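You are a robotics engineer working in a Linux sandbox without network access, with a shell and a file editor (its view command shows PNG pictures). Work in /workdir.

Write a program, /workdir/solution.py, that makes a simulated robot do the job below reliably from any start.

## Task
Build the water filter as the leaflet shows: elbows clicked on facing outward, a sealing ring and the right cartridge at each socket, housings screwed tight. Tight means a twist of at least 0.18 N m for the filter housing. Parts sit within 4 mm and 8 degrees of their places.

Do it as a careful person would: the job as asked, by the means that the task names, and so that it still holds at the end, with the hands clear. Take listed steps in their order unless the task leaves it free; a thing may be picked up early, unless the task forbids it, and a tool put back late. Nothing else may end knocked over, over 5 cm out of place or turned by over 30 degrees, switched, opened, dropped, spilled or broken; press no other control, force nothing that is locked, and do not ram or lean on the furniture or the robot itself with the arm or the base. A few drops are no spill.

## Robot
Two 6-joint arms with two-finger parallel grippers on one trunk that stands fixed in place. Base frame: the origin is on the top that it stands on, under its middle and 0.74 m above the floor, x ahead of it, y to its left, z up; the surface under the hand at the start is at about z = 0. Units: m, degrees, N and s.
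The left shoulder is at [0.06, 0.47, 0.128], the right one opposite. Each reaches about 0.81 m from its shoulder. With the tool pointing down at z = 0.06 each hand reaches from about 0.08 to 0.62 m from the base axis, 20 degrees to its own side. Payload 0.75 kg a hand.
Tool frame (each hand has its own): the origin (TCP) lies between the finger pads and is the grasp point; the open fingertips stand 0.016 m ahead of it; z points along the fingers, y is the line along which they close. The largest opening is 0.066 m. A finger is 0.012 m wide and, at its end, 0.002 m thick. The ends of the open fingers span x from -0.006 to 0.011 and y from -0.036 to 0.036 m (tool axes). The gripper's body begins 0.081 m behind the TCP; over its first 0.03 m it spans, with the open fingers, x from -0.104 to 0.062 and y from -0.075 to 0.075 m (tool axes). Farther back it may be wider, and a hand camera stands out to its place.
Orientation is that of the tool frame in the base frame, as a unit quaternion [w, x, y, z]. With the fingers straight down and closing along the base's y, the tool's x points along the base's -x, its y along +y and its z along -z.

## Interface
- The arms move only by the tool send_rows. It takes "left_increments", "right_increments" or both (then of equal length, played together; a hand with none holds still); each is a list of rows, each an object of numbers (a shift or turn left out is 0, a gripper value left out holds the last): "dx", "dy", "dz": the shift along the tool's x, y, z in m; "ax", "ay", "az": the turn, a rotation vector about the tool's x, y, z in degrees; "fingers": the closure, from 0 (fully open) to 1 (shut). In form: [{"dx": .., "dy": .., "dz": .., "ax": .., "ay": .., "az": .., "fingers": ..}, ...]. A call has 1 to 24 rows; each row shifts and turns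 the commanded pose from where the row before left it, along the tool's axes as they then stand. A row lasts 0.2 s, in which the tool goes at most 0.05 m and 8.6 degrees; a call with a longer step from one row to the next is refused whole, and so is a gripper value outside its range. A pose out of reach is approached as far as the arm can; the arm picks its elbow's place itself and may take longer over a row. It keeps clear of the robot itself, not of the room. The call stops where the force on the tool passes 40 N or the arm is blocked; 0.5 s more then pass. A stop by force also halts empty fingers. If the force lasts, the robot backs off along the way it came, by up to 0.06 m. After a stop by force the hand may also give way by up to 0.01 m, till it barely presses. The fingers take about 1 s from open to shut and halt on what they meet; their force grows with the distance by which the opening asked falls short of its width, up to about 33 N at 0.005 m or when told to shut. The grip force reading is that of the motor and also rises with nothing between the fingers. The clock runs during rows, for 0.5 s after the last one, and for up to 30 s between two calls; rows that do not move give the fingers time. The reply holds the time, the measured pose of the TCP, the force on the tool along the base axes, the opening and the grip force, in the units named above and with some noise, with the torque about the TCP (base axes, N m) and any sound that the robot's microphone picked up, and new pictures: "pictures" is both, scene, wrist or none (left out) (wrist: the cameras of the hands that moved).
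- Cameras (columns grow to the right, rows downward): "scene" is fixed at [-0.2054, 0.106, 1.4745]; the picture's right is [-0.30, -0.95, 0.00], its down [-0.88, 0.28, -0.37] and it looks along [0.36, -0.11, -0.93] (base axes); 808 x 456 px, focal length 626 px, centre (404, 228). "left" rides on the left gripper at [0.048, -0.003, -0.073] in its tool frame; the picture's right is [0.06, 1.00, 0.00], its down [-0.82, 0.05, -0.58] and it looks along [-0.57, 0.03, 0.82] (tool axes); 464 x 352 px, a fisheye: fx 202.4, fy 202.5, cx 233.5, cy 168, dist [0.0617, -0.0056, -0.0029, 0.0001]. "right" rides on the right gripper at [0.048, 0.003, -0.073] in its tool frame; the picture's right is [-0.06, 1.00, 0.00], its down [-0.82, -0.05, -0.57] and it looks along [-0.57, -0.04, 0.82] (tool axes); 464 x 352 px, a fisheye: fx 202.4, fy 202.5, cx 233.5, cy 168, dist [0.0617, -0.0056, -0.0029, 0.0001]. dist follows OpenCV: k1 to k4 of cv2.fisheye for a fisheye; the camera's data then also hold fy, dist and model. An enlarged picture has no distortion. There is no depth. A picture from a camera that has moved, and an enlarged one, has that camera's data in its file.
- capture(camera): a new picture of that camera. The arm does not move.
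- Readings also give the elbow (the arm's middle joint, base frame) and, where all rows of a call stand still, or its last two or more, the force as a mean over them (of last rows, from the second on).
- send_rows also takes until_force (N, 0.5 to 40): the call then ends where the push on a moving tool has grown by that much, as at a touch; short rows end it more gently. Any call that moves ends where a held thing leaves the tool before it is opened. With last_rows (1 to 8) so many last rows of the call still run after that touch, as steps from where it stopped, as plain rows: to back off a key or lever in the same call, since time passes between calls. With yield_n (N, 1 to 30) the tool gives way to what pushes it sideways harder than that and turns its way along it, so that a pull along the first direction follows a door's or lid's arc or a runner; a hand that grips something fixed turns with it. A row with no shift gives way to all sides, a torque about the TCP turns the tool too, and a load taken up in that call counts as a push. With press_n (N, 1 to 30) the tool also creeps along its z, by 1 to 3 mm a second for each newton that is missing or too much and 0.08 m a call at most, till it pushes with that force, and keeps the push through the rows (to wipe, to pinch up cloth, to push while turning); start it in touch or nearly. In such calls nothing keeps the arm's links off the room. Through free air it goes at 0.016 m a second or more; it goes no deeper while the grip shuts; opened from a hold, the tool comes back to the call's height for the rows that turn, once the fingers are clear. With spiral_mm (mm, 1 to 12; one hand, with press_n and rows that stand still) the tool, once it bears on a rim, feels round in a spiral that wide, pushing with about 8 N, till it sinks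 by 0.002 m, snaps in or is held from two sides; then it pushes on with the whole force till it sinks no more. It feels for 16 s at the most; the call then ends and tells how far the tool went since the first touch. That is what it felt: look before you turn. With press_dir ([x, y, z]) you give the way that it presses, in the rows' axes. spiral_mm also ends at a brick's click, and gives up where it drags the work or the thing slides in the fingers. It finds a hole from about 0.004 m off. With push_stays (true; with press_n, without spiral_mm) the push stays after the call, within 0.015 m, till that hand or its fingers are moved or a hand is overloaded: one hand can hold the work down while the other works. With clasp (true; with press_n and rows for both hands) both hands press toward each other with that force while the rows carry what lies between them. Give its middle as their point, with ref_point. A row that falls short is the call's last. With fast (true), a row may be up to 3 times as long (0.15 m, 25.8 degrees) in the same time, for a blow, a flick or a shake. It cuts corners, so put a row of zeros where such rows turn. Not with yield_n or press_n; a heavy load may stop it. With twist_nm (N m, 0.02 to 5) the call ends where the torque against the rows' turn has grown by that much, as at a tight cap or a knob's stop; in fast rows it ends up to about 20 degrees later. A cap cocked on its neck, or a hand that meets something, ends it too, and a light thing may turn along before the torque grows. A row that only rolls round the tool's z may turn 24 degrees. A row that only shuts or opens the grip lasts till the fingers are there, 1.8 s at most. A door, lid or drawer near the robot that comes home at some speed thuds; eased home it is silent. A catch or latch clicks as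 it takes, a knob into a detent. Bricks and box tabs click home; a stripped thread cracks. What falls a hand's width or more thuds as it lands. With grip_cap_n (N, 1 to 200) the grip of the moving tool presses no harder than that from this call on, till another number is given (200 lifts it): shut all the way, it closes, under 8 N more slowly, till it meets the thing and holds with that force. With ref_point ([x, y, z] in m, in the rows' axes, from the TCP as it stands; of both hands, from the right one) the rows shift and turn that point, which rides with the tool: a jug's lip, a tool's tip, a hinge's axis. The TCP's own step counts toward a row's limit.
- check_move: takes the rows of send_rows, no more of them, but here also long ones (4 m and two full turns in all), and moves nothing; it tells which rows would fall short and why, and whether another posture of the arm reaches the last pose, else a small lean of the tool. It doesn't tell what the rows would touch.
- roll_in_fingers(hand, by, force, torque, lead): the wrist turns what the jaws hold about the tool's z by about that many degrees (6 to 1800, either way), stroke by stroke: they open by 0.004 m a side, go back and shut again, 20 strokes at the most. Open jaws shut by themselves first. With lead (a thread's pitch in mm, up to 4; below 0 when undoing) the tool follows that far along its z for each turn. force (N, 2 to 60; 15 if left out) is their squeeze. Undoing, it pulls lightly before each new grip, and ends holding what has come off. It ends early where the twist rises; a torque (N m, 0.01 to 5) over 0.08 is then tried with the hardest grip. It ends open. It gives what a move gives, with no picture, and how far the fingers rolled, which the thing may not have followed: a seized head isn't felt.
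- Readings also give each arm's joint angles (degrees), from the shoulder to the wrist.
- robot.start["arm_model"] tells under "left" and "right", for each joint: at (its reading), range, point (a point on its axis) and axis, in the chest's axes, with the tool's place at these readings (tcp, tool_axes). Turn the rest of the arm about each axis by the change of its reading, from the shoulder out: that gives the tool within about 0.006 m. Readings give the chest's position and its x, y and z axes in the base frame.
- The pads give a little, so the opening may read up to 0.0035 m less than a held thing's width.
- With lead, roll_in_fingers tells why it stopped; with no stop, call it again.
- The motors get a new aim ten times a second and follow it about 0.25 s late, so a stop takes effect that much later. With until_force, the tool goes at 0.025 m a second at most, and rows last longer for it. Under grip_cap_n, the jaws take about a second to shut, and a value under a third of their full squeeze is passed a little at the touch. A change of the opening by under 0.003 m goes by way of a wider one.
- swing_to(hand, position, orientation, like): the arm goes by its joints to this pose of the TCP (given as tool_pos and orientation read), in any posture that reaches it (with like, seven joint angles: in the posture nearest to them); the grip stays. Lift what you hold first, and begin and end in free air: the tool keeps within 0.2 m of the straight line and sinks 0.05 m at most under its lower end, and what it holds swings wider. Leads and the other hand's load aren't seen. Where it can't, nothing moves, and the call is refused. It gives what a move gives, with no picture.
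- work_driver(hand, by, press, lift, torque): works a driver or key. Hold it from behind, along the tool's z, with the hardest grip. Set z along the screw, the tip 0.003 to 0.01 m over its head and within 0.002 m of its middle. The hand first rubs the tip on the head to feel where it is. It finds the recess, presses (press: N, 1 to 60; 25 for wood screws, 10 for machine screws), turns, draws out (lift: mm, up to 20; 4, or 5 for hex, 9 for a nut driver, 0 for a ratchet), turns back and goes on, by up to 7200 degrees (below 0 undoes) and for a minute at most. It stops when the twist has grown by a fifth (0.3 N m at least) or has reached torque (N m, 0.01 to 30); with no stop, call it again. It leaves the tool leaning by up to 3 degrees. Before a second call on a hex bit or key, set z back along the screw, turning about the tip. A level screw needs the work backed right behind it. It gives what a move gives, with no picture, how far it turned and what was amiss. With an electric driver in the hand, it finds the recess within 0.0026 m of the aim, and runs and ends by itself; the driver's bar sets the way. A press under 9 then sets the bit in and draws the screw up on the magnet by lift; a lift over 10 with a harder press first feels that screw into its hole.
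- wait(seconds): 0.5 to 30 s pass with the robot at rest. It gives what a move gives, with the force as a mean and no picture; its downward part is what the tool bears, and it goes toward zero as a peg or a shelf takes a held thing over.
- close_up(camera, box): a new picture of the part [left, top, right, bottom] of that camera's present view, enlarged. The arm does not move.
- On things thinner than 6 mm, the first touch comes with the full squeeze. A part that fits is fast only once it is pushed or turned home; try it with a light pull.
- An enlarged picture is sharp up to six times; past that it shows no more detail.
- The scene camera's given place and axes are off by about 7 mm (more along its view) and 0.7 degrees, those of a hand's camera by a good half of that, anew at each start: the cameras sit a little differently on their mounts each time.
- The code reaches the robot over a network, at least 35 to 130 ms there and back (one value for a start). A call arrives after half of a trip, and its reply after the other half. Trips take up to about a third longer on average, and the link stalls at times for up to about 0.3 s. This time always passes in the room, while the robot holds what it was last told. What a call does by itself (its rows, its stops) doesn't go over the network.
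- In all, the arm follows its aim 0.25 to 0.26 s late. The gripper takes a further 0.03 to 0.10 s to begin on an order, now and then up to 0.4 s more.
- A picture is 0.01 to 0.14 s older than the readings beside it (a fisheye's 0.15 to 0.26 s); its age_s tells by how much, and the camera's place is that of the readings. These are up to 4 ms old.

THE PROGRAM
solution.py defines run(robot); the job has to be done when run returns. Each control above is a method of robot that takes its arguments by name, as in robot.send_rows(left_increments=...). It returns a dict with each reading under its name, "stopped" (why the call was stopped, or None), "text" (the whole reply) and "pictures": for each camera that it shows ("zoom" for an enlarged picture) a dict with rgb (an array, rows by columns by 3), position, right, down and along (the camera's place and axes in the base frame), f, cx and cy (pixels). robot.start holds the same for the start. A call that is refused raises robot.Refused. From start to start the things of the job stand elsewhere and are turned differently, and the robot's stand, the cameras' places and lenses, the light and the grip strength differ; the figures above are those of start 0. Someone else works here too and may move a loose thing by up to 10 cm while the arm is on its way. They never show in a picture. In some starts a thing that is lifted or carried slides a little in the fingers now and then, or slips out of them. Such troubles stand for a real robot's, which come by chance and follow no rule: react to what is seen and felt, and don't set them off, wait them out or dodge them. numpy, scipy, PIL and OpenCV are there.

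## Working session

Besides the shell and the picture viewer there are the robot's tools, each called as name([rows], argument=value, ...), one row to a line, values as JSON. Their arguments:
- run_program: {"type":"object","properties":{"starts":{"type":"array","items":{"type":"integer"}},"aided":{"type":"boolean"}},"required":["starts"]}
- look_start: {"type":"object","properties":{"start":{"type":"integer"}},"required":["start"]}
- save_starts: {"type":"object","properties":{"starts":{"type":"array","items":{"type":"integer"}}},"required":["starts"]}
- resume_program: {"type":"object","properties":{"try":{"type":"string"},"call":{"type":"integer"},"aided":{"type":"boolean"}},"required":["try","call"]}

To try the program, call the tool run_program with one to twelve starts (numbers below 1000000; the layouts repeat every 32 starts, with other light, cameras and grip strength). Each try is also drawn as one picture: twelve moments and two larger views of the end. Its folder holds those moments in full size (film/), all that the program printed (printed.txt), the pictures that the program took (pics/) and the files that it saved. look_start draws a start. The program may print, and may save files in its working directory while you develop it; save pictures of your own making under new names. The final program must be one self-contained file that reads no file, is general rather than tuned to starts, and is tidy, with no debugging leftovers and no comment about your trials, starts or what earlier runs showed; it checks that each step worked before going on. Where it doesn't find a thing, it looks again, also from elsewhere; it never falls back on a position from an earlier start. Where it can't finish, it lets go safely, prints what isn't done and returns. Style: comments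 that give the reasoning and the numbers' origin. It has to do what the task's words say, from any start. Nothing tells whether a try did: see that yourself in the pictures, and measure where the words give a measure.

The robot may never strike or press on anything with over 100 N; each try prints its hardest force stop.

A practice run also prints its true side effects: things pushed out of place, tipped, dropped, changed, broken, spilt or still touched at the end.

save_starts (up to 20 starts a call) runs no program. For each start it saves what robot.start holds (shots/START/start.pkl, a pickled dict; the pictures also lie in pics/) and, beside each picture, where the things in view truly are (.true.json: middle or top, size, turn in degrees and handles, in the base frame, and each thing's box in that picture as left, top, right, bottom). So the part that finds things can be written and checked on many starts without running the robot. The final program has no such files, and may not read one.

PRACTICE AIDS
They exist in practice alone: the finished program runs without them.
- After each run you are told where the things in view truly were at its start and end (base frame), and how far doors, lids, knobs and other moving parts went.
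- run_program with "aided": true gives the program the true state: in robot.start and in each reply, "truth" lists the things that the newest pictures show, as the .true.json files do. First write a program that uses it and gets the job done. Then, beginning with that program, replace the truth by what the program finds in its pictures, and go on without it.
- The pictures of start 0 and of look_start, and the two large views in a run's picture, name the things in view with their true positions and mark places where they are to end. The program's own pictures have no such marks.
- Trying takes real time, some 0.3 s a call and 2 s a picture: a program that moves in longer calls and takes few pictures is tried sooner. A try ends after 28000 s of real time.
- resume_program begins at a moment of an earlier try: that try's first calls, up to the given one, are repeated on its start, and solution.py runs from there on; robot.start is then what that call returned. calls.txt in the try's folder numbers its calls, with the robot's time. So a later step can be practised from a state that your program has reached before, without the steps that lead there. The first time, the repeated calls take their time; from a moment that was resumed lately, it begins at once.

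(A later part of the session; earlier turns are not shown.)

```bash
cd /workdir/src; cat 80_handle.py 85_fit.py 
```

```text
# ---------------------------------------------------------------------------
# Looking closely at parts, picking them up and putting them down.
# ---------------------------------------------------------------------------


class Handling:
    def __init__(self, bench):
        self.bench, self.planner = bench, Planner(bench)
        # The tool pose of the latest taking or putting.
        self.aim = np.eye(4)

    # -- Looking.

    def close_view(self, arm, part, T, margin):
        return arm.look_closely(apply(T, part.skin()), margin).behind(self.bench.screens([part]))

    def see(self, arm, part, shift, leeway=0.0):
        """Fits a resting part anew, within about shift of where it was; whether it is there."""
        view = self.close_view(arm, part, part.pose, 0.006 + 2 * shift)
        loose = spread_about(part.pose, spread((shift, shift, 0.003), (2, 2, 4)), pose(part.middle))
        found = fit_near(view, part.outline, part.pose, part.unspun(loose))
        if found.support > part.seen:
            part.pose = found.pose
        return found.support > part.seen - leeway

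    def see_held(self, arm):
        """Fits the held part's pose in the hand; whether it was found."""
        part, tool = arm.holding, arm.tool
        for margin, swings in ((0.01, [0]), (0.04, [0, -15, 15, -30, 30, -50, 50])):
            view, fits = self.close_view(arm, part, tool @ arm.in_hand, margin), []
            for swing in swings:
                # The fingers fix it across their faces, but it may slide along them, swing, and roll between them.
                T = tool @ pose(axes=ry(swing)) @ arm.in_hand
                loose = spread_about(T, spread((0.004, 0.001, 0.004), (1.5, 6, 2)), tool) + spread(0, (0, 0, 8))
                fits.append(fit_near(view, part.outline, T, part.unspun(loose)))
            found = max(fits, key=lambda each: each.support)
            if found.support > part.seen:
                arm.in_hand = inv(tool) @ found.pose
                return True
        return False

    def lookouts(self, part):
        """Takes a hand to one side of a part after another, each unlike those before, and yields its arm."""
        bench, seen_from = self.bench, []
        for arm in sorted(bench.arms, key=lambda arm: np.linalg.norm(part.middle - arm.shoulder)):
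            near = 0.13 + 0.6 * part.height
            poses = bench.viewpoints(arm, part.middle, (near, near + 0.05, near + 0.11), (-15, 0, 15, 30, 45),
                                     range(-90, 91, 30), (0, 90, -90))
            eyes = (poses @ arm.nominal_mount)[:, :3, 3] - part.middle
            lines = part.middle + np.linspace(0.1, 1, 30)[:, None, None] * eyes
            open_view = np.min([block.distance(lines).min(0) for block in bench.screens([part])], 0) > 0.005
            merit = np.where(open_view, -2 * np.linalg.norm(eyes, axis=1), -np.inf)
            while np.isfinite(merit).any():
                k = np.argmax(merit + np.min([np.linalg.norm(unit(eyes) - side, axis=1) for side in seen_from] or [0], 0))
                merit[k] = -np.inf
                bench.rest(bench.other(arm))
                if bench.visit(arm, poses[k]):
                    seen_from.append(unit(eyes[k]))
                    yield arm

    def inspect(self, part):
        """Settles which way round a part lies, which the wide pictures leave in doubt."""
        views = [self.close_view(arm, part, part.pose, 0.022) for arm in itertools.islice(self.lookouts(part), 3)]
        if not views:
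            raise Trouble(f"the {part.name} cannot be looked at")
        found = orientation(views, part)
        if found.support < part.seen:
            raise Trouble(f"the {part.name} is not where it was")
        part.pose = shifted(found.pose, part.middle - apply(found.pose, part.centroid))

    def check_surroundings(self, arm, target, tool):
        """From well back, sees exactly where a part and the tall things round it stand."""
        bench = self.bench
        bench.rest(bench.other(arm))
        poses = np.array([backed(tool, back) for back in (0.16, 0.13, 0.1)])
        poses = poses[bench.space(arm).clearance_at(poses) > 0.01]
        if not len(poses) or not bench.visit(arm, poses[0]):
            return
        view = bench.look_by_landmark(arm, target.middle)
        for part, _ in bench.placed():
            is_near = part.height > 0.05 and np.linalg.norm(part.middle - target.middle) < 0.25
            if part.seat is None and (part is target or is_near):
                T = part.grounded()
                loose = spread_about(T, spread((0.004, 0.004, 0.0005), (0.5, 0.5, 2)), pose(part.middle))
                found = fit_near(view.behind(bench.screens([part])), part.outline, T, part.unspun(loose))
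                if found.visible > 0.6 * len(part.outline(apply(inv(T), view.eye)).arrays()[0]):
                    if found.support < 0.7 * part.least_support:
                        raise Trouble(f"the {part.name} has been moved")
                    if found.support > 0.75:
                        part.pose = found.pose

    def choose_move(self, part, seat):
        """The next move toward the seat, as planned after a look from where the hand will come."""
        move = self.planner.plan(part, seat)
        if move.arm is not None:
            before = part.pose = part.grounded()
            self.check_surroundings(move.arm, part, move.rest @ move.grip)
            if gap(before, part.pose)[0] > 0.001:
                move = self.planner.plan(part, seat)
        if move.arm is None:
            raise Trouble(f"no way was found to bring the {part.name} to its place")
        return move

    # -- Taking and leaving.

    def move_in(self, arm, tool):
        """Goes straight to a pose close to things, and does not push on if something is in the way."""
        # Heights are known to a few millimetres only, so the fingertips may meet the table that much sooner.
        above = shifted(tool, 0.004 * Z)
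        is_stopped = arm.glide(above, 0.05) or gap(arm.tool, above)[0] > 0.012
        if not is_stopped:
            arm.settle(tool)
        if is_stopped or gap(arm.tool, tool)[0] > 0.007:
            raise Trouble(f"the {arm.side} hand met something")

    def lower(self, arm, goal, height, step):
        """Takes the held part to a height over its goal in steps, each of which corrects the last.

        Tells whether it got there rather than coming to bear on something."""
        above = arm.load[2, 3] - goal[2, 3]
        for _ in range(int(abs(above - height) / step) + 5):
            level = max(height, above - step)
            arm.glide(shifted(goal, level * Z) @ inv(arm.in_hand), 0.04)
            above = arm.load[2, 3] - goal[2, 3]
            if abs(above - height) < 0.0015 or (above - level > step / 4 and arm.bears):
                break
        return above < height + 0.004

    def reach(self, arm, part, grip_pose):
        """Brings the open fingers round a part, looking at it twice on the way in."""
        bench = self.bench
        bench.rest(bench.other(arm))
        arm.set_opening(part.opening)
        self.aim = part.pose @ grip_pose
        bench.travel(arm, backed(self.aim, STAND_OFF))
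        arm.retreat = arm.tool
        # The second look only has to show that it is still there.
        for shift, leeway, back in ((0.005, 0, 0.025), (0.002, 0.15, 0)):
            if not self.see(arm, part, shift, leeway):
                raise Trouble(f"the {part.name} is not where it was")
            self.move_in(arm, backed(part.pose @ grip_pose, back))

    def squeeze(self, arm, part, grip_pose):
        arm.set_opening(0)
        # The pads give by up to 3.5 mm, and a housing's tube is as much thinner than its collar.
        if not -0.009 < arm.width - np.ptp(part.gripped(grip_pose) @ grip_pose[:3, 1]) < 0.004:
            raise Trouble(f"the fingers closed to {arm.width:.3f} m on the {part.name}")

    def pick(self, part, move):
        arm, part.pose = move.arm, move.rest
        self.reach(arm, part, move.grip)
        tool = arm.tool
        self.squeeze(arm, part, move.grip)
        in_hand = inv(tool) @ part.pose
        # Closing draws the part to the middle between the fingers.
        across = apply(in_hand, part.gripped(move.grip))[:, 1]
        arm.holding, arm.in_hand = part, shifted(in_hand, -Y * (across.min() + across.max()) / 2)
        arm.retreat = shifted(tool, move.lift * Z)
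        arm.glide(arm.retreat, 0.06)
        if not self.see_held(arm):
            arm.glide(tool, 0.04)
            self.let_go(arm)
            raise Trouble(f"the {part.name} was not seen in the hand")
        arm.retreat = None

    def withdraw(self, arm, opening):
        """Opens the fingers and draws them straight back."""
        arm.set_opening(opening)
        start, arm.retreat = arm.tool, None
        for back in (0.02, STAND_OFF):
            arm.glide(backed(start, back), 0.06)

    def let_go(self, arm):
        part = arm.holding
        part.pose = arm.load
        arm.holding = None
        self.withdraw(arm, part.opening)

    def set_down(self, arm, stages):
        """Stands or lays the held part on the table, in whichever of these poses suits the hand best."""
        part = arm.holding
        for height in (LIFT, 0.015):
            goal = self.planner.best_pose(arm, stages, LIFT)
            self.aim = goal @ inv(arm.in_hand)
            self.bench.travel(arm, shifted(self.aim, height * Z))
            self.see_held(arm)
            stages = [goal]
        arm.retreat = arm.tool
        self.lower(arm, goal, part.drop + 0.002, 0.004)
        arm.press(2, 6)
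        self.let_go(arm)
        part.pose = shifted(goal, (part.pose - goal)[:3, 3] * [1, 1, 0])
        if not self.see(arm, part, 0.005):
            raise Trouble(f"the {part.name} did not stay as it was set down")

    def lay_down(self, arm):
        """Lowers the held part onto whatever is below it: the last resort, where it cannot be set down properly."""
        lowest = apply(arm.load, arm.holding.skin())[:, 2].min()
        arm.glide(shifted(arm.tool, -lowest * Z), 0.04, until_force=6)
        self.let_go(arm)

    def free_hand(self, arm):
        """After a mishap: draws the hand back, and puts down what it holds."""
        if arm.holding is None:
            arm.set_opening(OPEN if arm.retreat is None else arm.width + 0.014)
        if arm.retreat is not None:
            retreat, arm.retreat = arm.retreat, None
            arm.glide(retreat, 0.05)
        if arm.holding is not None:
            self.set_down(arm, self.planner.stages(arm.holding, False) + self.planner.stages(arm.holding, True))
        arm.set_opening(OPEN)
# ---------------------------------------------------------------------------
# Fitting parts to the base, and screwing the housings tight.
# ---------------------------------------------------------------------------

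# A housing sinks two turns of its 4 mm thread. The task asks for 0.18 N m; friction adds up to
# 0.14 N m to the wrist's reading, and from about 0.6 N m on the loose base turns along.
PITCH, THREAD, TIGHT = 0.004, 0.008, 0.37


class Fitting(Handling):
    def find_base(self, arm):
        """The base's pose as the hand sees it now, or None. It may have been nudged."""
        bench, picture = self.bench, arm.picture()
        for shift, degrees in ((0.0005, 0.2), (0.005, 3)):
            base = bench.sight(arm, arm.view(picture), bench.base, shift, degrees)
            if base is not None:
                return base
        return None

    def base_from_here(self, arm):
        """The base's pose as seen from here, which cancels the calibration's error, or else as it is known."""
        base = self.find_base(arm) if self.bench.base_in_sight(arm, [arm.tool])[0] > 1 else None
        return self.bench.base.pose if base is None else base

    def seek_base(self, arm, near):
        """Makes sure of the base from higher up, in a posture as like the given tool pose as may be."""
        bench = self.bench
        views = bench.viewpoints(arm, bench.base.pose[:3, 3], (0.3, 0.36), (0, 15, 30, 45), (-25, 0, 25), range(-90, 91, 45))
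        poses = np.array([shifted(near, 0.06 * Z), *views])
        poses = poses[bench.space(arm).clearance_at(poses) > 0.01]
        unlike = np.linalg.norm(arm.joints_for(poses) - arm.joints_for(near), axis=1)
        unlike += 500 * ramp(-bench.base_in_sight(arm, poses), -1.5, -1)
        for tool in poses[np.argsort(unlike)[:12:3]]:
            if bench.visit(arm, tool) and self.find_base(arm) is not None:
                return
        raise Trouble("the base is not where it was")

    def hover(self, arm, seat):
        """Brings the held part over its seat. Gives the seat as turned to suit the hand."""
        bench, part = self.bench, arm.holding
        for go in (self.seek_base, bench.travel):
            goal = self.planner.best_pose(arm, [bench.base.pose @ seat], part.clears + HEADROOM - part.drop)
            seat, self.aim = inv(bench.base.pose) @ goal, goal @ inv(arm.in_hand)
            go(arm, shifted(goal, (part.clears + HEADROOM) * Z) @ inv(arm.in_hand))
            if not self.see_held(arm):
                raise Trouble(f"the {part.name} was not seen in the hand")
        return seat

    def has_entered(self, arm, goal):
        self.see_held(arm)
        return arm.load[2, 3] - goal[2, 3] < arm.holding.entry - 0.0025

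    def insert(self, arm, seat):
        """Puts the held part onto its stem, socket or spigot. Gives the seat as turned to suit the hand."""
        part = arm.holding
        seat = self.hover(arm, seat)
        base, arm.retreat = self.base_from_here(arm), arm.tool
        self.bench.link.sounds.clear()
        # If it catches on the rim and cannot feel its way in, the aim is tried a millimetre to each side.
        for aside in np.vstack([np.zeros(3), circle(0.001, n=4)]):
            if not self.lower(arm, base @ seat, part.entry + 0.007, 0.012):
                raise Trouble(f"something is in the way of the {part.name}")
            base = self.base_from_here(arm)
            self.see_held(arm)
            goal = shifted(base @ seat, aside)
            arm.settle(shifted(goal, (part.entry + 0.003) * Z) @ inv(arm.in_hand), arm.in_hand[:3, 3], 0.0006, 5)
            self.lower(arm, goal, part.entry - 0.005, 0.003)
            if self.has_entered(arm, goal):
                break
            if part.push:
                arm.press(max(part.push, 8), 4, spiral_mm=3)
                if self.has_entered(arm, goal):
                    break
        else:
            raise Trouble(f"the {part.name} does not go onto its place")
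        # The guide has centred it by now, better than any picture could.
        self.push_home(arm, shifted(goal, (arm.load - goal)[:3, 3] * [1, 1, 0]))
        self.let_go(arm)
        return seat

    def push_home(self, arm, goal):
        part, sounds = arm.holding, self.bench.link.sounds
        if part.kind != "elbow":
            self.lower(arm, goal, part.drop + 0.001, 0.005)
            if part.push:
                arm.press(part.push, 5)
            return
        for more in (0, 4, 8):
            if sounds[-1:] != ["snap"]:
                arm.press(part.push + more, 10)
        if sounds[-1:] != ["snap"]:
            raise Trouble(f"the {part.name} did not click")

    def is_seated(self, part, seat, arm=None):
        """Looks at a part on the base: from where the arm has just left it, and from two more sides if in doubt."""
        part.pose = self.bench.base.pose @ seat
        for arm in itertools.islice(itertools.chain([arm] if arm else [], self.lookouts(part)), 3):
            part.pose = goal = self.base_from_here(arm) @ seat
            if self.see(arm, part, 0.003):
                miss = (part.pose - goal)[:3, 3]
                degrees = angle(part.pose[:3, 2], Z) if len(part.spins) > 1 else gap(goal, part.pose)[1]
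                # The task allows 4 mm and 8 degrees. A part can only be this low where its guide centres it.
                if np.hypot(*miss[:2]) < 0.006 and miss[2] < 0.0035 and degrees < 6:
                    return True
        return False

    # -- Screwing.

    def stroke(self, housing):
        """The arm, and the grips on the cap that make the longest clockwise stroke with the least lean.

        The far socket may be out of reach of an upright hand. A leaning one goes round the housing's axis."""
        bench, azimuths, options = self.bench, np.arange(360, -360, -10), []
        place = pose(housing.pose[:3, 3])
        for arm, lean in itertools.product(bench.arms, (0, 7, -7, 14, -14, 21, -21)):
            grips = np.array([pose(0.114 * Z, leaning(azimuth, lean)) for azimuth in azimuths])
            q, space = arm.joints_for(place @ grips), Space(arm, bench.blocks([housing]), OPEN)
            # A nearly straight arm is too stiff along itself to give way to the housing.
            good = (space.clearance(q) > 0.004) & (q[:, 2] > 32)
            starts = space.clearance_at(backed(place @ grips, STAND_OFF)) > 0.004
            good[1:] &= np.abs(np.diff(q, axis=0)).max(1) < 25
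            for first in np.flatnonzero(starts[:36]):
                count = np.cumprod(good[first:first + 19]).sum()
                if count > 6:
                    merit = count - abs(lean) - np.abs(q[first:first + count, 5]).max() / 100 + q[first, 2] / 100
                    options.append((merit, arm, grips[first:first + count]))
        if not options:
            raise Trouble("no hand can turn the housing")
        _, arm, grips = max(options, key=lambda option: option[0])
        return arm, inv(housing.pose) @ place @ grips

    def twist(self, arm):
        """The torque against a clockwise turn. Only the last joint bears it, and that has little friction."""
        return -arm.reading("moment") @ arm.read_pose[:3, 2]

    def tighten(self, arm, centre):
        """Turns on in small steps, each of which adds 0.15 N m at the thread's end; whether the housing is tight."""
        twists = [self.twist(arm)]
        while len(twists) < 5 or (twists[-1] > 0.15 and len(twists) < 16):
            # A twist that is high and stays so has the base turning along.
            if twists[-1] > TIGHT or sum(twist > TIGHT - 0.08 for twist in twists) > 3:
                return True
            arm.glide(pose(centre, rz(-1.5)) @ pose(-centre) @ arm.tool)
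            twists.append(self.twist(arm))
        return False

    def turn_on(self, arm, path, centre):
        """Follows a stroke to its end or until the housing is tight; whether it is."""
        while len(path):
            stopped = arm.follow(path, 0.08, twist_nm=0.15)
            if stopped and "torque" not in stopped:
                raise Trouble(f"the {arm.side} hand met something")
            if (stopped or self.twist(arm) > 0.15) and self.tighten(arm, centre):
                return True
            # It was the joints' friction that stopped it.
            path = path[np.abs(path - arm.joints).max(1).argmin() + 1:] if stopped else []
        return False

    def screw(self, housing):
        """Turns a housing that rests on its thread until it is tight. Gives the arm that did it."""
        housing.pose = self.bench.base.pose @ housing.seat
        arm, grips = self.stroke(housing)
        self.reach(arm, housing, grips[0])
        place = pose(housing.pose[:3, 3], aligning(housing.pose[:3, 2], Z) @ housing.pose[:3, :3])
        sinking, lowest = PITCH / 36 * np.arange(len(grips)), (self.bench.base.pose @ housing.seat)[2, 3] - THREAD
        for _ in range(int(1.5 * THREAD / sinking[-1]) + 1):
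            self.move_in(arm, place @ grips[0])
            self.squeeze(arm, housing, grips[0])
            # Aiming a millimetre deeper keeps the housing on its thread.
            path = arm.joints_for([shifted(place @ T, -(0.001 + sunk) * Z) for T, sunk in zip(grips, sinking)])
            if self.turn_on(arm, path[1:], place[:3, 3]):
                self.withdraw(arm, OPEN)
                return arm
            arm.set_opening(OPEN)
            place[2, 3] = max(place[2, 3] - sinking[-1], lowest)
            arm.follow(arm.joints_for(place @ grips[::-1]))
        raise Trouble("the housing does not get tight")
```

```bash
cd /workdir/src; cat 90_job.py; cat ../dev/tail.py; cat ../dev/lg.sh ../dev/seg.sh
```

```text
# ---------------------------------------------------------------------------
# The job, in the leaflet's order.
# ---------------------------------------------------------------------------

ATTEMPTS = 5
# A picture that shows nothing of what is sought may also end in a fit that cannot be solved.
SETBACKS = (Trouble, ArithmeticError, LookupError, ValueError)


class Job:
    def __init__(self, robot):
        self.bench = Bench(robot)
        self.hands = Fitting(self.bench)
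        self.tight = []

    def steps(self):
        """(the parts of which one is needed, its seat on the base) for each step."""
        bench = self.bench
        # The blue elbow goes on IN and the green one on OUT, each with its spout away from the other.
        steps = [([elbow], pose((*stem, elbow.level), rz(yaw))) for elbow, stem, yaw in zip(bench.elbows, STEMS, (180, 0))]
        for parts in (bench.rings, bench.cartridges, bench.housings):
            seats = [pose((*socket, parts[0].level)) for socket in SOCKETS]
            # The farthest socket comes first, so that the hand need not reach over what it has fitted.
            for k in np.argsort([-apply(bench.base.pose, seat[:3, 3])[0] for seat in seats]):
                steps.append(([parts[k]] if parts is bench.cartridges else parts, seats[k]))
        return steps

    def prepare(self):
        bench = self.bench
        for arm in bench.arms:
            bench.rest(arm)
        for arm in bench.arms:
            bench.calibrate(arm)
            bench.rest(arm)
        bench.survey()

    def recover(self):
        self.hands.planner.shunned.append(self.hands.aim)
        for arm in self.bench.arms:
            self.hands.free_hand(arm)
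        self.bench.survey()

    def fit(self, parts, seat):
        """Brings whichever of the loose parts is easiest to handle to the seat."""
        hands, goal = self.hands, self.bench.base.pose @ seat
        loose = [part for part in parts if part.pose is not None and part.seat is None]
        if not loose:
            raise Trouble(f"no {parts[0].name} was found")
        # After a mishap one may lie on the seat, in the way of the others or even as it should.
        there = [part for part in loose if np.linalg.norm(part.middle - apply(goal, part.centroid)) < 0.03]
        part = min(there or loose, key=lambda part: hands.planner.plan(part, seat, direct_only=True).cost)
        if there and part.kind != "elbow":
            lies = part.pose
            if hands.is_seated(part, seat):
                part.seat = seat
                return
            part.pose = lies
        if part.is_in_doubt:
            hands.inspect(part)
        for _ in range(4):
            move = hands.choose_move(part, seat)
            hands.pick(part, move)
            if move.stage is None:
                return self.confirm(part, hands.insert(move.arm, seat), move.arm)
            hands.set_down(move.arm, [move.stage])
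        raise Trouble(f"the {part.name} gets no nearer to its place")

    def confirm(self, part, seat, arm):
        if not self.hands.is_seated(part, seat, arm):
            if part.kind != "elbow":
                raise Trouble(f"the {part.name} does not sit right")
            # It has clicked, and pulling it off again would lift the base.
            print(f"The {part.name} has clicked on, but does not look right.")
        part.seat = seat

    def screw(self, housing):
        arm = self.hands.screw(housing)
        self.confirm(housing, shifted(housing.seat, -THREAD * Z), arm)
        self.tight.append(housing)

    def fitted(self, parts, seat):
        """The one of the parts that has been fitted there, or None."""
        return next((part for part in parts if part.seat is not None and gap(part.seat, seat)[0] < 0.02), None)

    def is_done(self, parts, seat):
        part = self.fitted(parts, seat)
        return part is not None and (part.kind != "housing" or part in self.tight)

    def do(self, parts, seat):
        if self.fitted(parts, seat) is None:
            self.fit(parts, seat)
        if not self.is_done(parts, seat):
            self.screw(self.fitted(parts, seat))

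    def persist(self, step, *arguments):
        """Tries a step until it works, with the hands cleared and the table looked over anew in between."""
        for attempt in range(ATTEMPTS):
            try:
                if attempt and step != self.prepare:
                    self.recover()
                return step(*arguments)
            except SETBACKS as setback:
                print(f"Setback: {setback}.")
        raise Trouble(f"{ATTEMPTS} attempts at a step have failed")

    def build(self):
        self.persist(self.prepare)
        for parts, seat in self.steps():
            self.persist(self.do, parts, seat)

    def finish(self):
        for arm in self.bench.arms:
            try:
                try:
                    self.hands.free_hand(arm)
                finally:
                    if arm.holding is not None:
                        self.hands.lay_down(arm)
                    self.bench.rest(arm)
            except SETBACKS as setback:
                print(f"The {arm.side} hand could not be cleared: {setback}.")
        undone = [parts[0].name for parts, seat in self.steps() if not self.is_done(parts, seat)]
        print(f"Not done: {', '.join(undone)}." if undone else "The filter is built.")


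def run(robot):
    job = Job(robot)
    try:
        job.build()
    except Trouble as trouble:
        print(f"Giving up: {trouble}.")
    finally:
        job.finish()

# ===================== development tail =====================
import pickle, time, traceback, sys, types, os
np.set_printoptions(suppress=True, linewidth=200)
_m = types.ModuleType('sol'); sys.modules['sol'] = _m
for _k, _v in list(globals().items()):
    if isinstance(_v, (type, types.FunctionType)) and _v.__module__ == __name__ and not _k.startswith('_'):
        _v.__module__ = 'sol'; setattr(_m, _k, _v)
class Spy:
    def __init__(s, robot):
        s.r = robot; s.start = robot.start; s.Refused = robot.Refused; s.n = 0; s.f = open('spy.txt', 'w'); s.t = 0; s.t0 = time.time(); s.last = None
    def __getattr__(s, name):
        def f(**k):
            r = getattr(s.r, name)(**k); s.n += 1; s.t = r.get('t', s.t); s.last = r.get('truth') or s.last
            d = {a: (len(b) if 'increments' in a else b) for a, b in k.items() if a != 'press_dir'}
            extra = [l for l in r['text'].split('\n') if not l.startswith(('left_', 'right_', 'chest', 't:', 'left joints', 'right joints', 'truth')) and 'times; it has' not in l]
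            side = 'left' if 'left_increments' in k or k.get('hand') == 'left' else 'right'
            s.f.write(f"#{s.n} t={s.t} {name} {d} {r.get(side+'_tool_pos','')} F{r.get(side+'_contact_force','')} M{r.get(side+'_moment','')} w={r.get(side+'_grip_width','')} {' | '.join(extra)[:300]}\n"); s.f.flush()
            return r
        return f
def say(*a):
    R.f.write(f'>> {R.n} ' + ' '.join(str(x) for x in a) + '\n'); R.f.flush()
def mm(v): return np.round(np.asarray(v) * 1000, 1)
def dd(A, B):
    d = difference(A, B); M = A[:3, :3]; return f"{mm(M@d[:3])}mm {np.round(np.degrees(M@d[3:]),1)}deg"
def overlay(view, shape, T, name):
    im = np.clip(np.exp(view.log) - 12, 0, 255).astype(np.uint8); im[~view.free] = im[~view.free] // 2 + np.array([0, 60, 0], np.uint8)
    for u in projected(view, visible_edges(view, shape, T), T)[0]:
        if np.abs(u).max() < 5000: cv2.circle(im, tuple(np.rint(u).astype(int).tolist()), 1 if view.fisheye is None and view.size[0] > 300 else 0, (255, 0, 255), -1)
    cv2.imwrite(f'o{R.n:04d}_{name}.jpg', im[:, :, ::-1])
def keep(name, *things):
    def slim(v):
        if isinstance(v, list): return [slim(x) for x in v]
        if isinstance(v, View): v = copy.copy(v); v._blurred = {}; v.log = v.log.astype(np.float16)
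        return v
    pickle.dump([slim(v) for v in things], open(f'k{R.n:04d}_{name}.pkl', 'wb'))
def patch(owner, name):
    def deco(fn):
        old = owner[name] if isinstance(owner, dict) else getattr(owner, name)
        new = lambda *a, **k: fn(old, *a, **k)
        owner.__setitem__(name, new) if isinstance(owner, dict) else setattr(owner, name, new)
    return deco
G = globals(); LAST = []
@patch(G, 'fit_near')
def _(old, view, shape, T, cov):
    f = old(view, shape, T, cov); LAST.append((view, shape, T, cov, f)); return f
def lastfit(name):
    if not LAST: return ''
    v, shape, T, cov, f = max(LAST, key=lambda e: e[4].support); n = len(LAST); overlay(v, shape, f.pose, name)
    if f.support < .8: keep(name, v, shape.__self__, T, cov)
    LAST.clear(); return f"sup {f.support:.2f} n{f.count}" + (f" x{n}" if n > 1 else '')
@patch(Handling, 'see')
def _(old, s, arm, part, *a):
    T = part.pose; ok = old(s, arm, part, *a); say('see', ok, lastfit('see'), dd(T, part.pose)); return ok
@patch(Handling, 'see_held')
def _(old, s, arm):
    T = arm.in_hand; ok = old(s, arm); d = difference(inv(T), inv(arm.in_hand))
    say('held', ok, lastfit('held'), 'tool-in-part', mm(d[:3]), np.round(np.degrees(d[3:]), 1), 'w', arm.width, ('foot ' + dd(s.goal, arm.tool @ arm.in_hand)) if getattr(s, 'goal', None) is not None else ''); return ok
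@patch(Handling, 'inspect')
def _(old, s, part):
    T = part.pose; G['INSPECT'] = True
    try: old(s, part)
    finally: G['INSPECT'] = False
    say('inspect', part.name, dd(T, part.pose), 'tilt', round(part.tilt), 'mid', mm(part.middle))
INSPECT = False
@patch(G, 'orientation')
def _(old, views, part):
    f = old(views, part)
    if INSPECT:
        say('orientation', round(f.support, 2), len(views)); keep('inspect', views, part)
        for i, v in enumerate(views): overlay(v, part.outline, f.pose, f'inspect{i}')
    return f
@patch(Handling, 'check_surroundings')
def _(old, s, arm, target, tool):
    LAST.clear()
    try: old(s, arm, target, tool)
    finally:
        say('around', *[f"{shape.__self__.name[:3]} {f.support:.2f}/{f.visible/len(shape(apply(inv(T),v.eye)).arrays()[0]):.1f} {mm(apply(f.pose,shape.__self__.centroid)-apply(T,shape.__self__.centroid))}" for v, shape, T, cov, f in LAST]); LAST.clear()
@patch(Planner, 'plan')
def _(old, s, part, seat, direct_only=False):
    t = time.process_time(); m = old(s, part, seat, direct_only)
    if not direct_only: say('PLAN', part.name, mm(part.middle), 'tilt', round(part.tilt), 'NONE' if m.arm is None else f"cost {m.cost:.1f} {m.arm.side} lean {angle((m.rest@m.grip)[:3,2],-Z):.0f} grip {angle(m.grip[:3,2],-Z):.0f} {mm(m.grip[:3,3])}", '' if m.stage is None else f'stage {mm(m.stage[:3,3])} {angle(m.stage[:3,2],Z):.0f}', f'{time.process_time()-t:.0f}s')
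    return m
@patch(Fitting, 'find_base')
def _(old, s, arm):
    B = s.bench.base.pose; plain = G['fit']; seen = []
    def spy(views, shape, T, *a, **k):
        f = plain(views, shape, T, *a, **k); seen.append((views[0], f)); return f
    G['fit'] = spy
    try: b = old(s, arm)
    finally: G['fit'] = plain
    v, f = max(seen, key=lambda e: e[1].support); overlay(v, base_outline, f.pose, 'base')
    if b is None: keep('base', v, B)
    say('base', f'sup {f.support:.2f} n{f.count}', None if b is None else dd(B, b), '' if b is None else 'local ' + dd(s.bench.base.pose, b)); return b
@patch(Handling, 'lower')
def _(old, s, arm, goal, height, step):
    s.goal = goal; n = R.n; r = old(s, arm, goal, height, step); say(f'lower {height*1000:.0f} ({R.n-n})', dd(goal, arm.tool @ arm.in_hand), 'F', arm.reading('contact_force')); return r
@patch(Fitting, 'is_seated')
def _(old, s, part, seat, arm=None):
    s.goal = None; r = old(s, part, seat, arm); say('SEATED', part.name, r); return r
@patch(Fitting, 'stroke')
def _(old, s, h):
    arm, g = old(s, h); say('stroke', arm.side, len(g), 'lean', round(angle(g[0][:3, 2], -Z))); return arm, g
@patch(Fitting, 'twist')
def _(old, s, arm):
    r = old(s, arm); say('twist', round(r, 2), 'z', mm(arm.tool[2, 3]), 'F', arm.reading('contact_force')); return r
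@patch(Calibration, 'sight')
def _(old, s, arm, view, mark):
    E = mark.pose; r = old(s, arm, view, mark)
    if mark is not s.base: say('board', arm.side, None if r is None else dd(E, r))
    return r
@patch(Bench, 'survey')
def _(old, s):
    t = time.process_time(); old(s); say('SURVEY', f'{time.process_time()-t:.0f}s', 'missing', [p.name for p in s.parts if p.pose is None], 'leaflet', s.leaflet is not None, [b.found for b in s.boards], 'base', mm(s.base.pose[:2, 3]), round(heading(s.base.pose[:3, 0]), 1))
@patch(Trouble, '__init__')
def _(old, s, *a):
    old(s, *a); say('TROUBLE', *a)
def checkpoint(job):
    link = job.bench.link; r, rep = link.robot, link.reply; link.robot = None; link.reply = {k: v for k, v in rep.items() if k != 'pictures'}
    pickle.dump(job, open(f'ck_{R.n}.pkl', 'wb')); link.robot, link.reply = r, rep
@patch(Job, 'do')
def _(old, s, parts, seat):
    try: _do(old, s, parts, seat)
    except Trouble: raise
    except Exception: say('BUG', traceback.format_exc()); raise
def _do(old, s, parts, seat):
    if not s.is_done(parts, seat):
        checkpoint(s); say('STEP', parts[0].name, f't={R.t} real={time.time()-R.t0:.0f} cpu={time.process_time():.0f}')
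        if STOP_AT and parts[0].kind == STOP_AT: s.finish = lambda: None; raise KeyboardInterrupt
    old(s, parts, seat)
@patch(Job, 'recover')
def _(old, s):
    say('RECOVER'); old(s)
@patch(Fitting, 'screw')
def _(old, s, h):
    checkpoint(JOB); say('SCREW'); return old(s, h)
_run = run
def run(robot):
    global R, JOB
    R = Spy(robot); RESUME = RESUMES.get(os.getcwd().split('start')[-1])
    try:
        if RESUME:
            JOB = pickle.load(open(f'/workdir/runs/{RESUME[0]}/ck_{RESUME[1]}.pkl', 'rb')); link = JOB.bench.link
            link.sounds = []; link.robot, link.reply, R.n = R, {**link.reply, **R.start}, RESUME[1]; JOB.prepare = lambda: None
        else: JOB = Job(R)
        job = JOB; plain = G['Job']
        if RESUME: del JOB.prepare; plain.prepare = lambda s: None
        G['Job'] = lambda r: job
        _run(R)
    except KeyboardInterrupt: pass
    except Exception: say(traceback.format_exc()); print(traceback.format_exc()[-700:])
    say('END', f't={R.t} real={time.time()-R.t0:.0f} cpu={time.process_time():.0f}')
#!/bin/bash
# brief log of a run
grep ">>" /workdir/runs/$1/spy.txt | grep -E "STEP|PLAN|TROUBLE|SURVEY|BUG|False|None|END|stroke|orientation|inspect|Error" | grep -v " board " | cut -c4-${2:-170}
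#!/bin/bash
# seg.sh run first last [width]
awk -v a=$2 -v b=$3 '{n=($1==">>")?$2:substr($1,2)} n+0>=a && n+0<=b' /workdir/runs/$1/spy.txt | grep -v "close_up\|capture" | sed -E "s/send_rows //; s/_increments//; s/'//g" | cut -c1-${4:-170}
```

```bash
cd /workdir/dev; ./lg.sh 035_start40 150; cat ../runs/035_start40/printed.txt
```

```text
75 SURVEY 17s missing [] leaflet True [True, True] base [320.5 -11. ] -18.9
75 STEP blue elbow t=115.1 real=240 cpu=22
81 orientation 0.94 3
81 inspect blue elbow [-0.8  1.5  0.3]mm [5.1 2.4 1.4]deg tilt 0 mid [ 241.7 -265.5   28.5]
81 PLAN blue elbow [ 241.7 -265.5   28.5] tilt 0 cost 2.1 right lean 0 grip 0 [ 2.9 -0.6 30.5]  0s
83 PLAN blue elbow [ 241.2 -264.5   29. ] tilt 0 cost 2.1 right lean 0 grip 0 [ 2.9 -0.6 30.5]  0s
101 base sup 1.00 n45 None 
117 STEP green elbow t=200.6 real=408 cpu=35
127 orientation 0.97 3
127 inspect green elbow [ 0.7 -1.5  0.2]mm [-4.9 -2.6 -0.8]deg tilt 0 mid [ 275.8 -318.7   28.5]
127 PLAN green elbow [ 275.8 -318.7   28.5] tilt 0 cost 2.1 right lean 0 grip 0 [ 2.9 -0.6 30.5]  1s
166 STEP sealing ring t=292.7 real=584 cpu=54
166 PLAN sealing ring [265.1 331.5  22.9] tilt 0 cost 3.7 left lean 10 grip 10 [ 1.   0.  14.3]  2s
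211 STEP sealing ring t=349.0 real=678 cpu=60
211 PLAN sealing ring [273.8 167.   23.7] tilt 3 cost 3.2 left lean 3 grip 0 [ 3.  0. 14.]  1s
250 STEP sealing ring t=395.0 real=754 cpu=65
250 PLAN sealing ring [269.3 249.3  22.8] tilt 0 cost 3.7 left lean 10 grip 10 [ 1.   0.  14.3]  1s
252 PLAN sealing ring [269.8 248.3  22.7] tilt 0 cost 3.7 left lean 10 grip 10 [ 1.   0.  14.3]  2s
286 STEP membrane cartridge t=444.6 real=831 cpu=71
286 PLAN membrane cartridge [425.4 335.7  64.6] tilt 1 cost 1.8 left lean 19 grip 20 [ 0.9  0.  93.2]  1s
289 PLAN membrane cartridge [421.6 336.2  64.5] tilt 0 cost 1.8 left lean 20 grip 20 [ 0.9  0.  93.2]  1s
325 STEP carbon cartridge t=499.6 real=909 cpu=76
325 PLAN carbon cartridge [390.5 142.5  64.5] tilt 0 cost 1.6 left lean 10 grip 10 [ 2.   0.  92.9]  1s
327 PLAN carbon cartridge [386.9 145.2  64.6] tilt 0 cost 1.6 left lean 10 grip 10 [ 2.   0.  92.9]  1s
369 STEP sediment cartridge t=554.4 real=990 cpu=83
369 PLAN sediment cartridge [344.4 238.   64.8] tilt 0 cost 1.6 left lean 10 grip 10 [ 2.   0.  92.9]  2s
406 STEP filter housing t=598.1 real=1060 cpu=88
406 PLAN filter housing [ 474.3 -334.9   74.5] tilt 1 cost 2.2 right lean 19 grip 20 [  1.3   0.  115.3]  1s
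409 PLAN filter housing [ 471.4 -335.7   74.9] tilt 1 cost 2.1 right lean 19 grip 20 [  1.3   0.  115.3]  1s
421 TROUBLE the filter housing sits badly in the hand
424 TROUBLE the filter housing has slipped out of the fingers
464 SURVEY 9s missing [] leaflet True [True, True] base [320.6 -11.6] -18.9
464 STEP filter housing t=693.5 real=1173 cpu=105
464 PLAN filter housing [ 406.8 -224.8   74.6] tilt 0 cost 2.2 right lean 20 grip 20 [  1.3   0.  115.3]  1s
485 base sup 1.00 n37 None 
494 base sup 0.95 n38 None 
511 stroke right 12 lean 14
599 STEP filter housing t=936.3 real=1641 cpu=115
605 orientation 0.85 3
605 inspect filter housing [107.6 -63.6  -1. ]mm [  1.3  -0.8 179.1]deg tilt 90 mid [193.  -92.6  30. ]
605 PLAN filter housing [193.  -92.6  30. ] tilt 90 cost 6.6 left lean 10 grip 80 [  5.    0.  107.8]  2s
632 base sup 0.79 n41 None 
649 stroke left 19 lean 7
716 STEP filter housing t=1174.9 real=2103 cpu=128
725 orientation 0.9 3
725 inspect filter housing [ 0.   0.  -0.1]mm [-0.1 -0.1 -0. ]deg tilt 90 mid [ 513.5 -485.4   27.2]
725 PLAN filter housing [ 513.5 -485.4   27.2] tilt 90 cost 5.2 right lean 10 grip 80 [  5.    0.  107.8]  3s
727 PLAN filter housing [ 512.5 -482.7   27.5] tilt 90 cost 5.2 right lean 10 grip 80 [  5.    0.  107.8]  2s
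741 TROUBLE the filter housing has slipped out of the fingers
781 SURVEY 9s missing [] leaflet True [True, True] base [320.6  -9.8] -18.8
781 STEP filter housing t=1287.1 real=2244 cpu=148
789 orientation 0.86 3
789 inspect filter housing [ 0.1  0.1 -0.1]mm [-0.  -0.  -0.1]deg tilt 90 mid [ 525.6 -478.8   27.3]
789 PLAN filter housing [ 525.6 -478.8   27.3] tilt 90 cost 5.7 right lean 10 grip 80 [  5.   -3.  107.8]  2s
834 base sup 0.91 n49 None 
852 stroke left 19 lean 0
918 END t=1555.6 real=2767 cpu=164
Setback: the filter housing sits badly in the hand.
Setback: the filter housing has slipped out of the fingers.
Setback: the filter housing has slipped out of the fingers.
The filter is built.
```

```bash
cd /workdir/dev; ./lg.sh 035_start44 150 | head -40
```

```text
76 SURVEY 15s missing [] leaflet True [True, True] base [244.9  -4.9] -166.1
76 STEP blue elbow t=119.2 real=243 cpu=19
82 orientation 0.89 3
82 inspect blue elbow [ 2.8  0.6 -0.3]mm [ 1.9 -9.5 -0.2]deg tilt 2 mid [ 191.7 -230.2   13.6]
82 PLAN blue elbow [ 191.7 -230.2   13.6] tilt 2 cost 2.3 right lean 12 grip 10 [ 1.3  0.3 30.9]  0s
99 held False sup 0.67 n60 x8 tool-in-part [0. 0. 0.] [0. 0. 0.] w 0.0175 
99 TROUBLE the blue elbow was not seen in the hand
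150 SURVEY 12s missing [] leaflet True [True, True] base [245.6  -4.1] -166.2
150 STEP blue elbow t=259.5 real=507 cpu=46
157 orientation 0.92 3
157 inspect blue elbow [-1.2 -3.8 -0.2]mm [-12.3   3.7   3.7]deg tilt 0 mid [ 111.3 -224.9   17.7]
157 PLAN blue elbow [ 111.3 -224.9   17.7] tilt 0 cost 2.5 right lean 20 grip 20 [-0.4  0.1 31. ]  1s
191 STEP green elbow t=340.6 real=644 cpu=63
200 orientation 0.19 3
200 TROUBLE the green elbow is not where it was
240 SURVEY 14s missing [] leaflet True [True, True] base [245.1  -4.2] -166.3
240 STEP green elbow t=434.6 real=767 cpu=91
247 orientation 0.86 3
247 inspect green elbow [-0.  -0.8  5.2]mm [-9.9 16.3  2.3]deg tilt 91 mid [ 218.  -279.5   10. ]
247 PLAN green elbow [ 218.  -279.5   10. ] tilt 91 cost 8.7 right lean 32 grip 60 [11.1  9.5 31.2]  6s
282 STEP sealing ring t=524.3 real=889 cpu=110
282 PLAN sealing ring [235.  235.9  22.2] tilt 1 cost 3.2 left lean 1 grip 0 [ 3.  0. 14.]  1s
324 STEP sealing ring t=575.4 real=966 cpu=114
324 PLAN sealing ring [265.3 313.   22.6] tilt 1 cost 3.2 left lean 1 grip 0 [ 3.  0. 14.]  1s
337 TROUBLE the sealing ring sits badly in the hand
337 TROUBLE the sealing ring sits badly in the hand
337 TROUBLE the sealing ring sits badly in the hand
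337 TROUBLE the sealing ring sits badly in the hand
337 TROUBLE the sealing ring sits badly in the hand
337 TROUBLE 5 attempts at a step have failed
337 TROUBLE the sealing ring sits badly in the hand
344 END t=609.2 real=1006 cpu=118
```

```bash
cd /workdir/dev; ./seg.sh 035_start40 409 426 210; echo; ./seg.sh 035_start40 727 742 210; echo;  ./seg.sh 035_start44 324 338 210
```

```text
>> 409 board right None
>> 409 around fil 0.84/1.0 [-3.1 -0.  -0.1] fil 0.90/1.0 [-3.  -2.9  0. ] fil 0.76/1.0 [-2.9 -0.8 -0.1]
>> 409 PLAN filter housing [ 471.4 -335.7   74.9] tilt 1 cost 2.1 right lean 19 grip 20 [  1.3   0.  115.3]  1s
#410 t=610.0 {right: 2, grip_cap_n: 200} [0.4355, -0.3539, 0.2763] F[-3.0, -0.6, -2.8] M[0.02, -0.09, 0.01] w=0.0654 
#411 t=611.8 {right: 6} [0.4559, -0.3412, 0.1835] F[0.6, -0.9, 2.5] M[-0.07, 0.1, -0.01] w=0.0654 
>> 412 see True sup 0.90 n158 [ 0.6  1.  -0.2]mm [ 0.3 -0.1 -0. ]deg
#413 t=613.7 {right: 6} [0.4664, -0.3355, 0.1562] F[0.5, -0.1, 1.6] M[-0.08, 0.06, 0.0] w=0.0654 
#414 t=614.7 {right: 2} [0.4661, -0.3347, 0.1519] F[0.6, 0.0, 0.9] M[0.0, 0.11, 0.04] w=0.0654 
>> 415 see True sup 0.93 n166 [0.5 0.5 0.3]mm [ 0.2 -0.1 -0. ]deg
#416 t=616.5 {right: 6} [0.4738, -0.3319, 0.1331] F[-0.5, -0.1, 0.6] M[-0.05, 0.09, 0.01] w=0.0654 
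#417 t=617.5 {right: 2} [0.4742, -0.332, 0.129] F[-0.8, -0.3, 0.7] M[0.0, -0.02, 0.02] w=0.0654 
#418 t=619.2 {right: 2, grip_cap_n: 200} [0.4738, -0.3309, 0.1289] F[-1.0, -0.6, 3.7] M[0.06, 0.14, 0.07] w=0.0545 
#419 t=621.7 {right: 7} [0.4717, -0.3327, 0.1658] F[1.0, -0.1, -2.5] M[0.07, -0.08, -0.03] w=0.0531 
>> 421 held True sup 0.68 n110 x8 tool-in-part [ -8.4   1.4 -16.7] [ 0.6  1.5 -0.2] w 0.0531 
>> 421 TROUBLE the filter housing sits badly in the hand
>> 421 RECOVER
#422 t=625.6 {left: 2, grip_cap_n: 200} [0.2542, 0.4156, 0.2914] F[0.2, -1.2, 0.4] M[0.05, -0.03, 0.03] w=0.0658 
#423 t=626.6 {left: 2, grip_cap_n: 200} [0.2542, 0.4157, 0.2914] F[0.0, -1.1, 1.5] M[0.08, -0.02, 0.01] w=0.0658 
#424 t=631.1 {right: 21} [0.2264, -0.1139, 0.2963] F[0.9, -1.3, -2.5] M[0.05, 0.0, 0.02] w=0.0003 heard: thud | stopped in row 17 (right hand): the held thing left the tool; the commanded pose is now the measur
>> 424 TROUBLE the filter housing has slipped out of the fingers
>> 424 RECOVER
#425 t=632.1 {left: 2, grip_cap_n: 200} [0.254, 0.4157, 0.2913] F[1.1, 0.0, 0.4] M[0.03, -0.03, 0.03] w=0.0658 
#426 t=633.1 {left: 2, grip_cap_n: 200} [0.254, 0.4157, 0.2913] F[1.5, -0.7, 0.4] M[0.05, 0.01, 0.02] w=0.0658 

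>> 727 board right [-2.6 -1.6 -0.5]mm [-0.  -0.   0.2]deg
>> 727 around fil 0.75/1.0 [-1.   2.6 -0.3]
>> 727 PLAN filter housing [ 512.5 -482.7   27.5] tilt 90 cost 5.2 right lean 10 grip 80 [  5.    0.  107.8]  2s
#728 t=1213.8 {right: 2, grip_cap_n: 200} [0.5523, -0.5387, 0.1585] F[-2.2, 0.8, -0.6] M[-0.02, 0.13, 0.03] w=0.0658 
#729 t=1215.4 {right: 5} [0.5423, -0.5238, 0.0892] F[7.2, -1.6, -0.5] M[0.07, 0.13, 0.03] w=0.0658 
>> 730 see True sup 0.79 n159 [ 0.5 -3.6 -1.2]mm [0.2 0.1 0.2]deg
#731 t=1217.7 {right: 6} [0.5419, -0.5232, 0.0628] F[0.8, -0.6, 1.1] M[-0.03, 0.09, 0.02] w=0.0658 
#732 t=1218.9 {right: 3} [0.5396, -0.5243, 0.0561] F[0.6, -0.1, 2.4] M[0.05, 0.12, 0.02] w=0.0658 
#733 t=1219.8 {right: 2} [0.5387, -0.5241, 0.0551] F[-2.5, 0.6, 0.4] M[0.02, -0.01, -0.02] w=0.0658 
#734 t=1220.8 {right: 2} [0.542, -0.5222, 0.0573] F[-2.8, -0.7, -0.8] M[0.04, 0.1, 0.01] w=0.0658 
#735 t=1221.8 {right: 2} [0.5413, -0.5242, 0.0578] F[7.2, -1.9, 0.1] M[0.06, 0.08, 0.02] w=0.0658 
>> 736 see True sup 0.82 n166 [ 0.4  0.2 -0.1]mm [ 0.1  0.1 -0. ]deg
#737 t=1224.0 {right: 6} [0.5391, -0.5202, 0.0378] F[1.4, 0.4, 2.0] M[-0.01, 0.1, 0.03] w=0.0658 
#738 t=1225.2 {right: 3} [0.5377, -0.5189, 0.0301] F[-0.9, 0.4, 1.8] M[-0.01, 0.13, 0.04] w=0.0658 
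#739 t=1226.2 {right: 2} [0.5388, -0.52, 0.0318] F[5.5, -1.5, -1.1] M[0.06, 0.09, 0.01] w=0.0658 
#740 t=1227.9 {right: 2, grip_cap_n: 200} [0.5385, -0.5206, 0.0327] F[5.8, -0.5, -0.4] M[0.1, 0.13, -0.01] w=0.0528 
#741 t=1229.8 {right: 7} [0.5388, -0.5187, 0.0738] F[0.4, 0.2, -1.9] M[-0.04, -0.03, 0.01] w=0.0002 
>> 741 TROUBLE the filter housing has slipped out of the fingers
>> 741 RECOVER
#742 t=1230.6 {left: 2, grip_cap_n: 200} [0.2527, 0.416, 0.2932] F[0.4, 0.5, -0.3] M[-0.01, 0.0, 0.0] w=0.0657 stopped in row 1 (right hand): the held thing left the tool; the commanded pose is now the measured

>> 324 see True sup 1.00 n76 [ 0.1  0.3 -2.1]mm [ 0.6 -0.3  0. ]deg
>> 324 SEATED sealing ring True
>> 324 STEP sealing ring t=575.4 real=966 cpu=114
>> 324 PLAN sealing ring [265.3 313.   22.6] tilt 1 cost 3.2 left lean 1 grip 0 [ 3.  0. 14.]  1s
#325 t=581.6 {left: 15} [0.263, 0.3186, 0.1872] F[0.2, 0.8, 0.6] M[0.05, 0.09, 0.02] w=0.066 
>> 326 board left [0.6 0.5 0.1]mm [ 0. -0.  0.]deg
>> 326 around sea 0.98/1.0 [ 0.6 -0.7  0.1] sed 0.98/0.6 [ 1.7 -2.   0. ] car 1.00/0.9 [ 0.6 -0.6 -0.1] mem 0.95/0.7 [ 0.5 -0.9  0. ]
#327 t=582.8 {left: 2, grip_cap_n: 200} [0.2629, 0.3186, 0.187] F[0.3, 0.0, 1.2] M[0.08, 0.07, 0.0] w=0.066 
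#328 t=584.7 {left: 6} [0.2629, 0.3174, 0.0825] F[-0.2, 1.3, 1.2] M[0.0, -0.01, 0.02] w=0.066 
>> 329 see True sup 1.00 n164 [ 2.9 -3.1  4.8]mm [0.5 1.1 0. ]deg
#330 t=587.0 {left: 6} [0.2672, 0.3134, 0.0626] F[0.3, 0.3, 1.1] M[0.04, 0.11, 0.0] w=0.066 
#331 t=588.2 {left: 3} [0.2662, 0.3129, 0.0574] F[0.1, -0.6, 0.6] M[0.11, 0.07, -0.01] w=0.066 
>> 332 see True sup 1.00 n163 [ 1.  -0.9  0.1]mm [-0. -0. -0.]deg
#333 t=590.2 {left: 6} [0.2668, 0.3126, 0.0367] F[0.1, 0.4, 2.2] M[0.09, 0.07, -0.05] w=0.066 
#334 t=591.2 {left: 2} [0.2669, 0.314, 0.0318] F[-0.6, 0.1, 2.4] M[0.03, 0.07, 0.05] w=0.066 
#335 t=592.6 {left: 2, grip_cap_n: 200} [0.2676, 0.3146, 0.0314] F[0.0, -1.1, 6.3] M[-0.1, 0.03, 0.03] w=0.0535 
#336 t=594.7 {left: 7} [0.267, 0.3128, 0.0722] F[0.8, 0.6, -1.7] M[-0.02, -0.09, -0.02] w=0.0535 
>> 337 held True sup 0.98 n131 tool-in-part [0.2 0.1 4.7] [10.1 -3.   0.1] w 0.0535 
>> 337 TROUBLE the sealing ring sits badly in the hand
>> 337 RECOVER
>> 337 TROUBLE the sealing ring sits badly in the hand
>> 337 RECOVER
>> 337 TROUBLE the sealing ring sits badly in the hand
>> 337 RECOVER
>> 337 TROUBLE the sealing ring sits badly in the hand
>> 337 RECOVER
>> 337 TROUBLE the sealing ring sits badly in the hand
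>> 337 TROUBLE 5 attempts at a step have failed
>> 337 TROUBLE the sealing ring sits badly in the hand
#338 t=598.3 {left: 12, until_force: 6} [0.2653, 0.3124, 0.0316] F[-0.2, -0.3, 0.4] M[-0.1, -0.11, 0.01] w=0.0535 stopped in row 8 (left hand): the force on the tool changed by as much as was asked; the command
```

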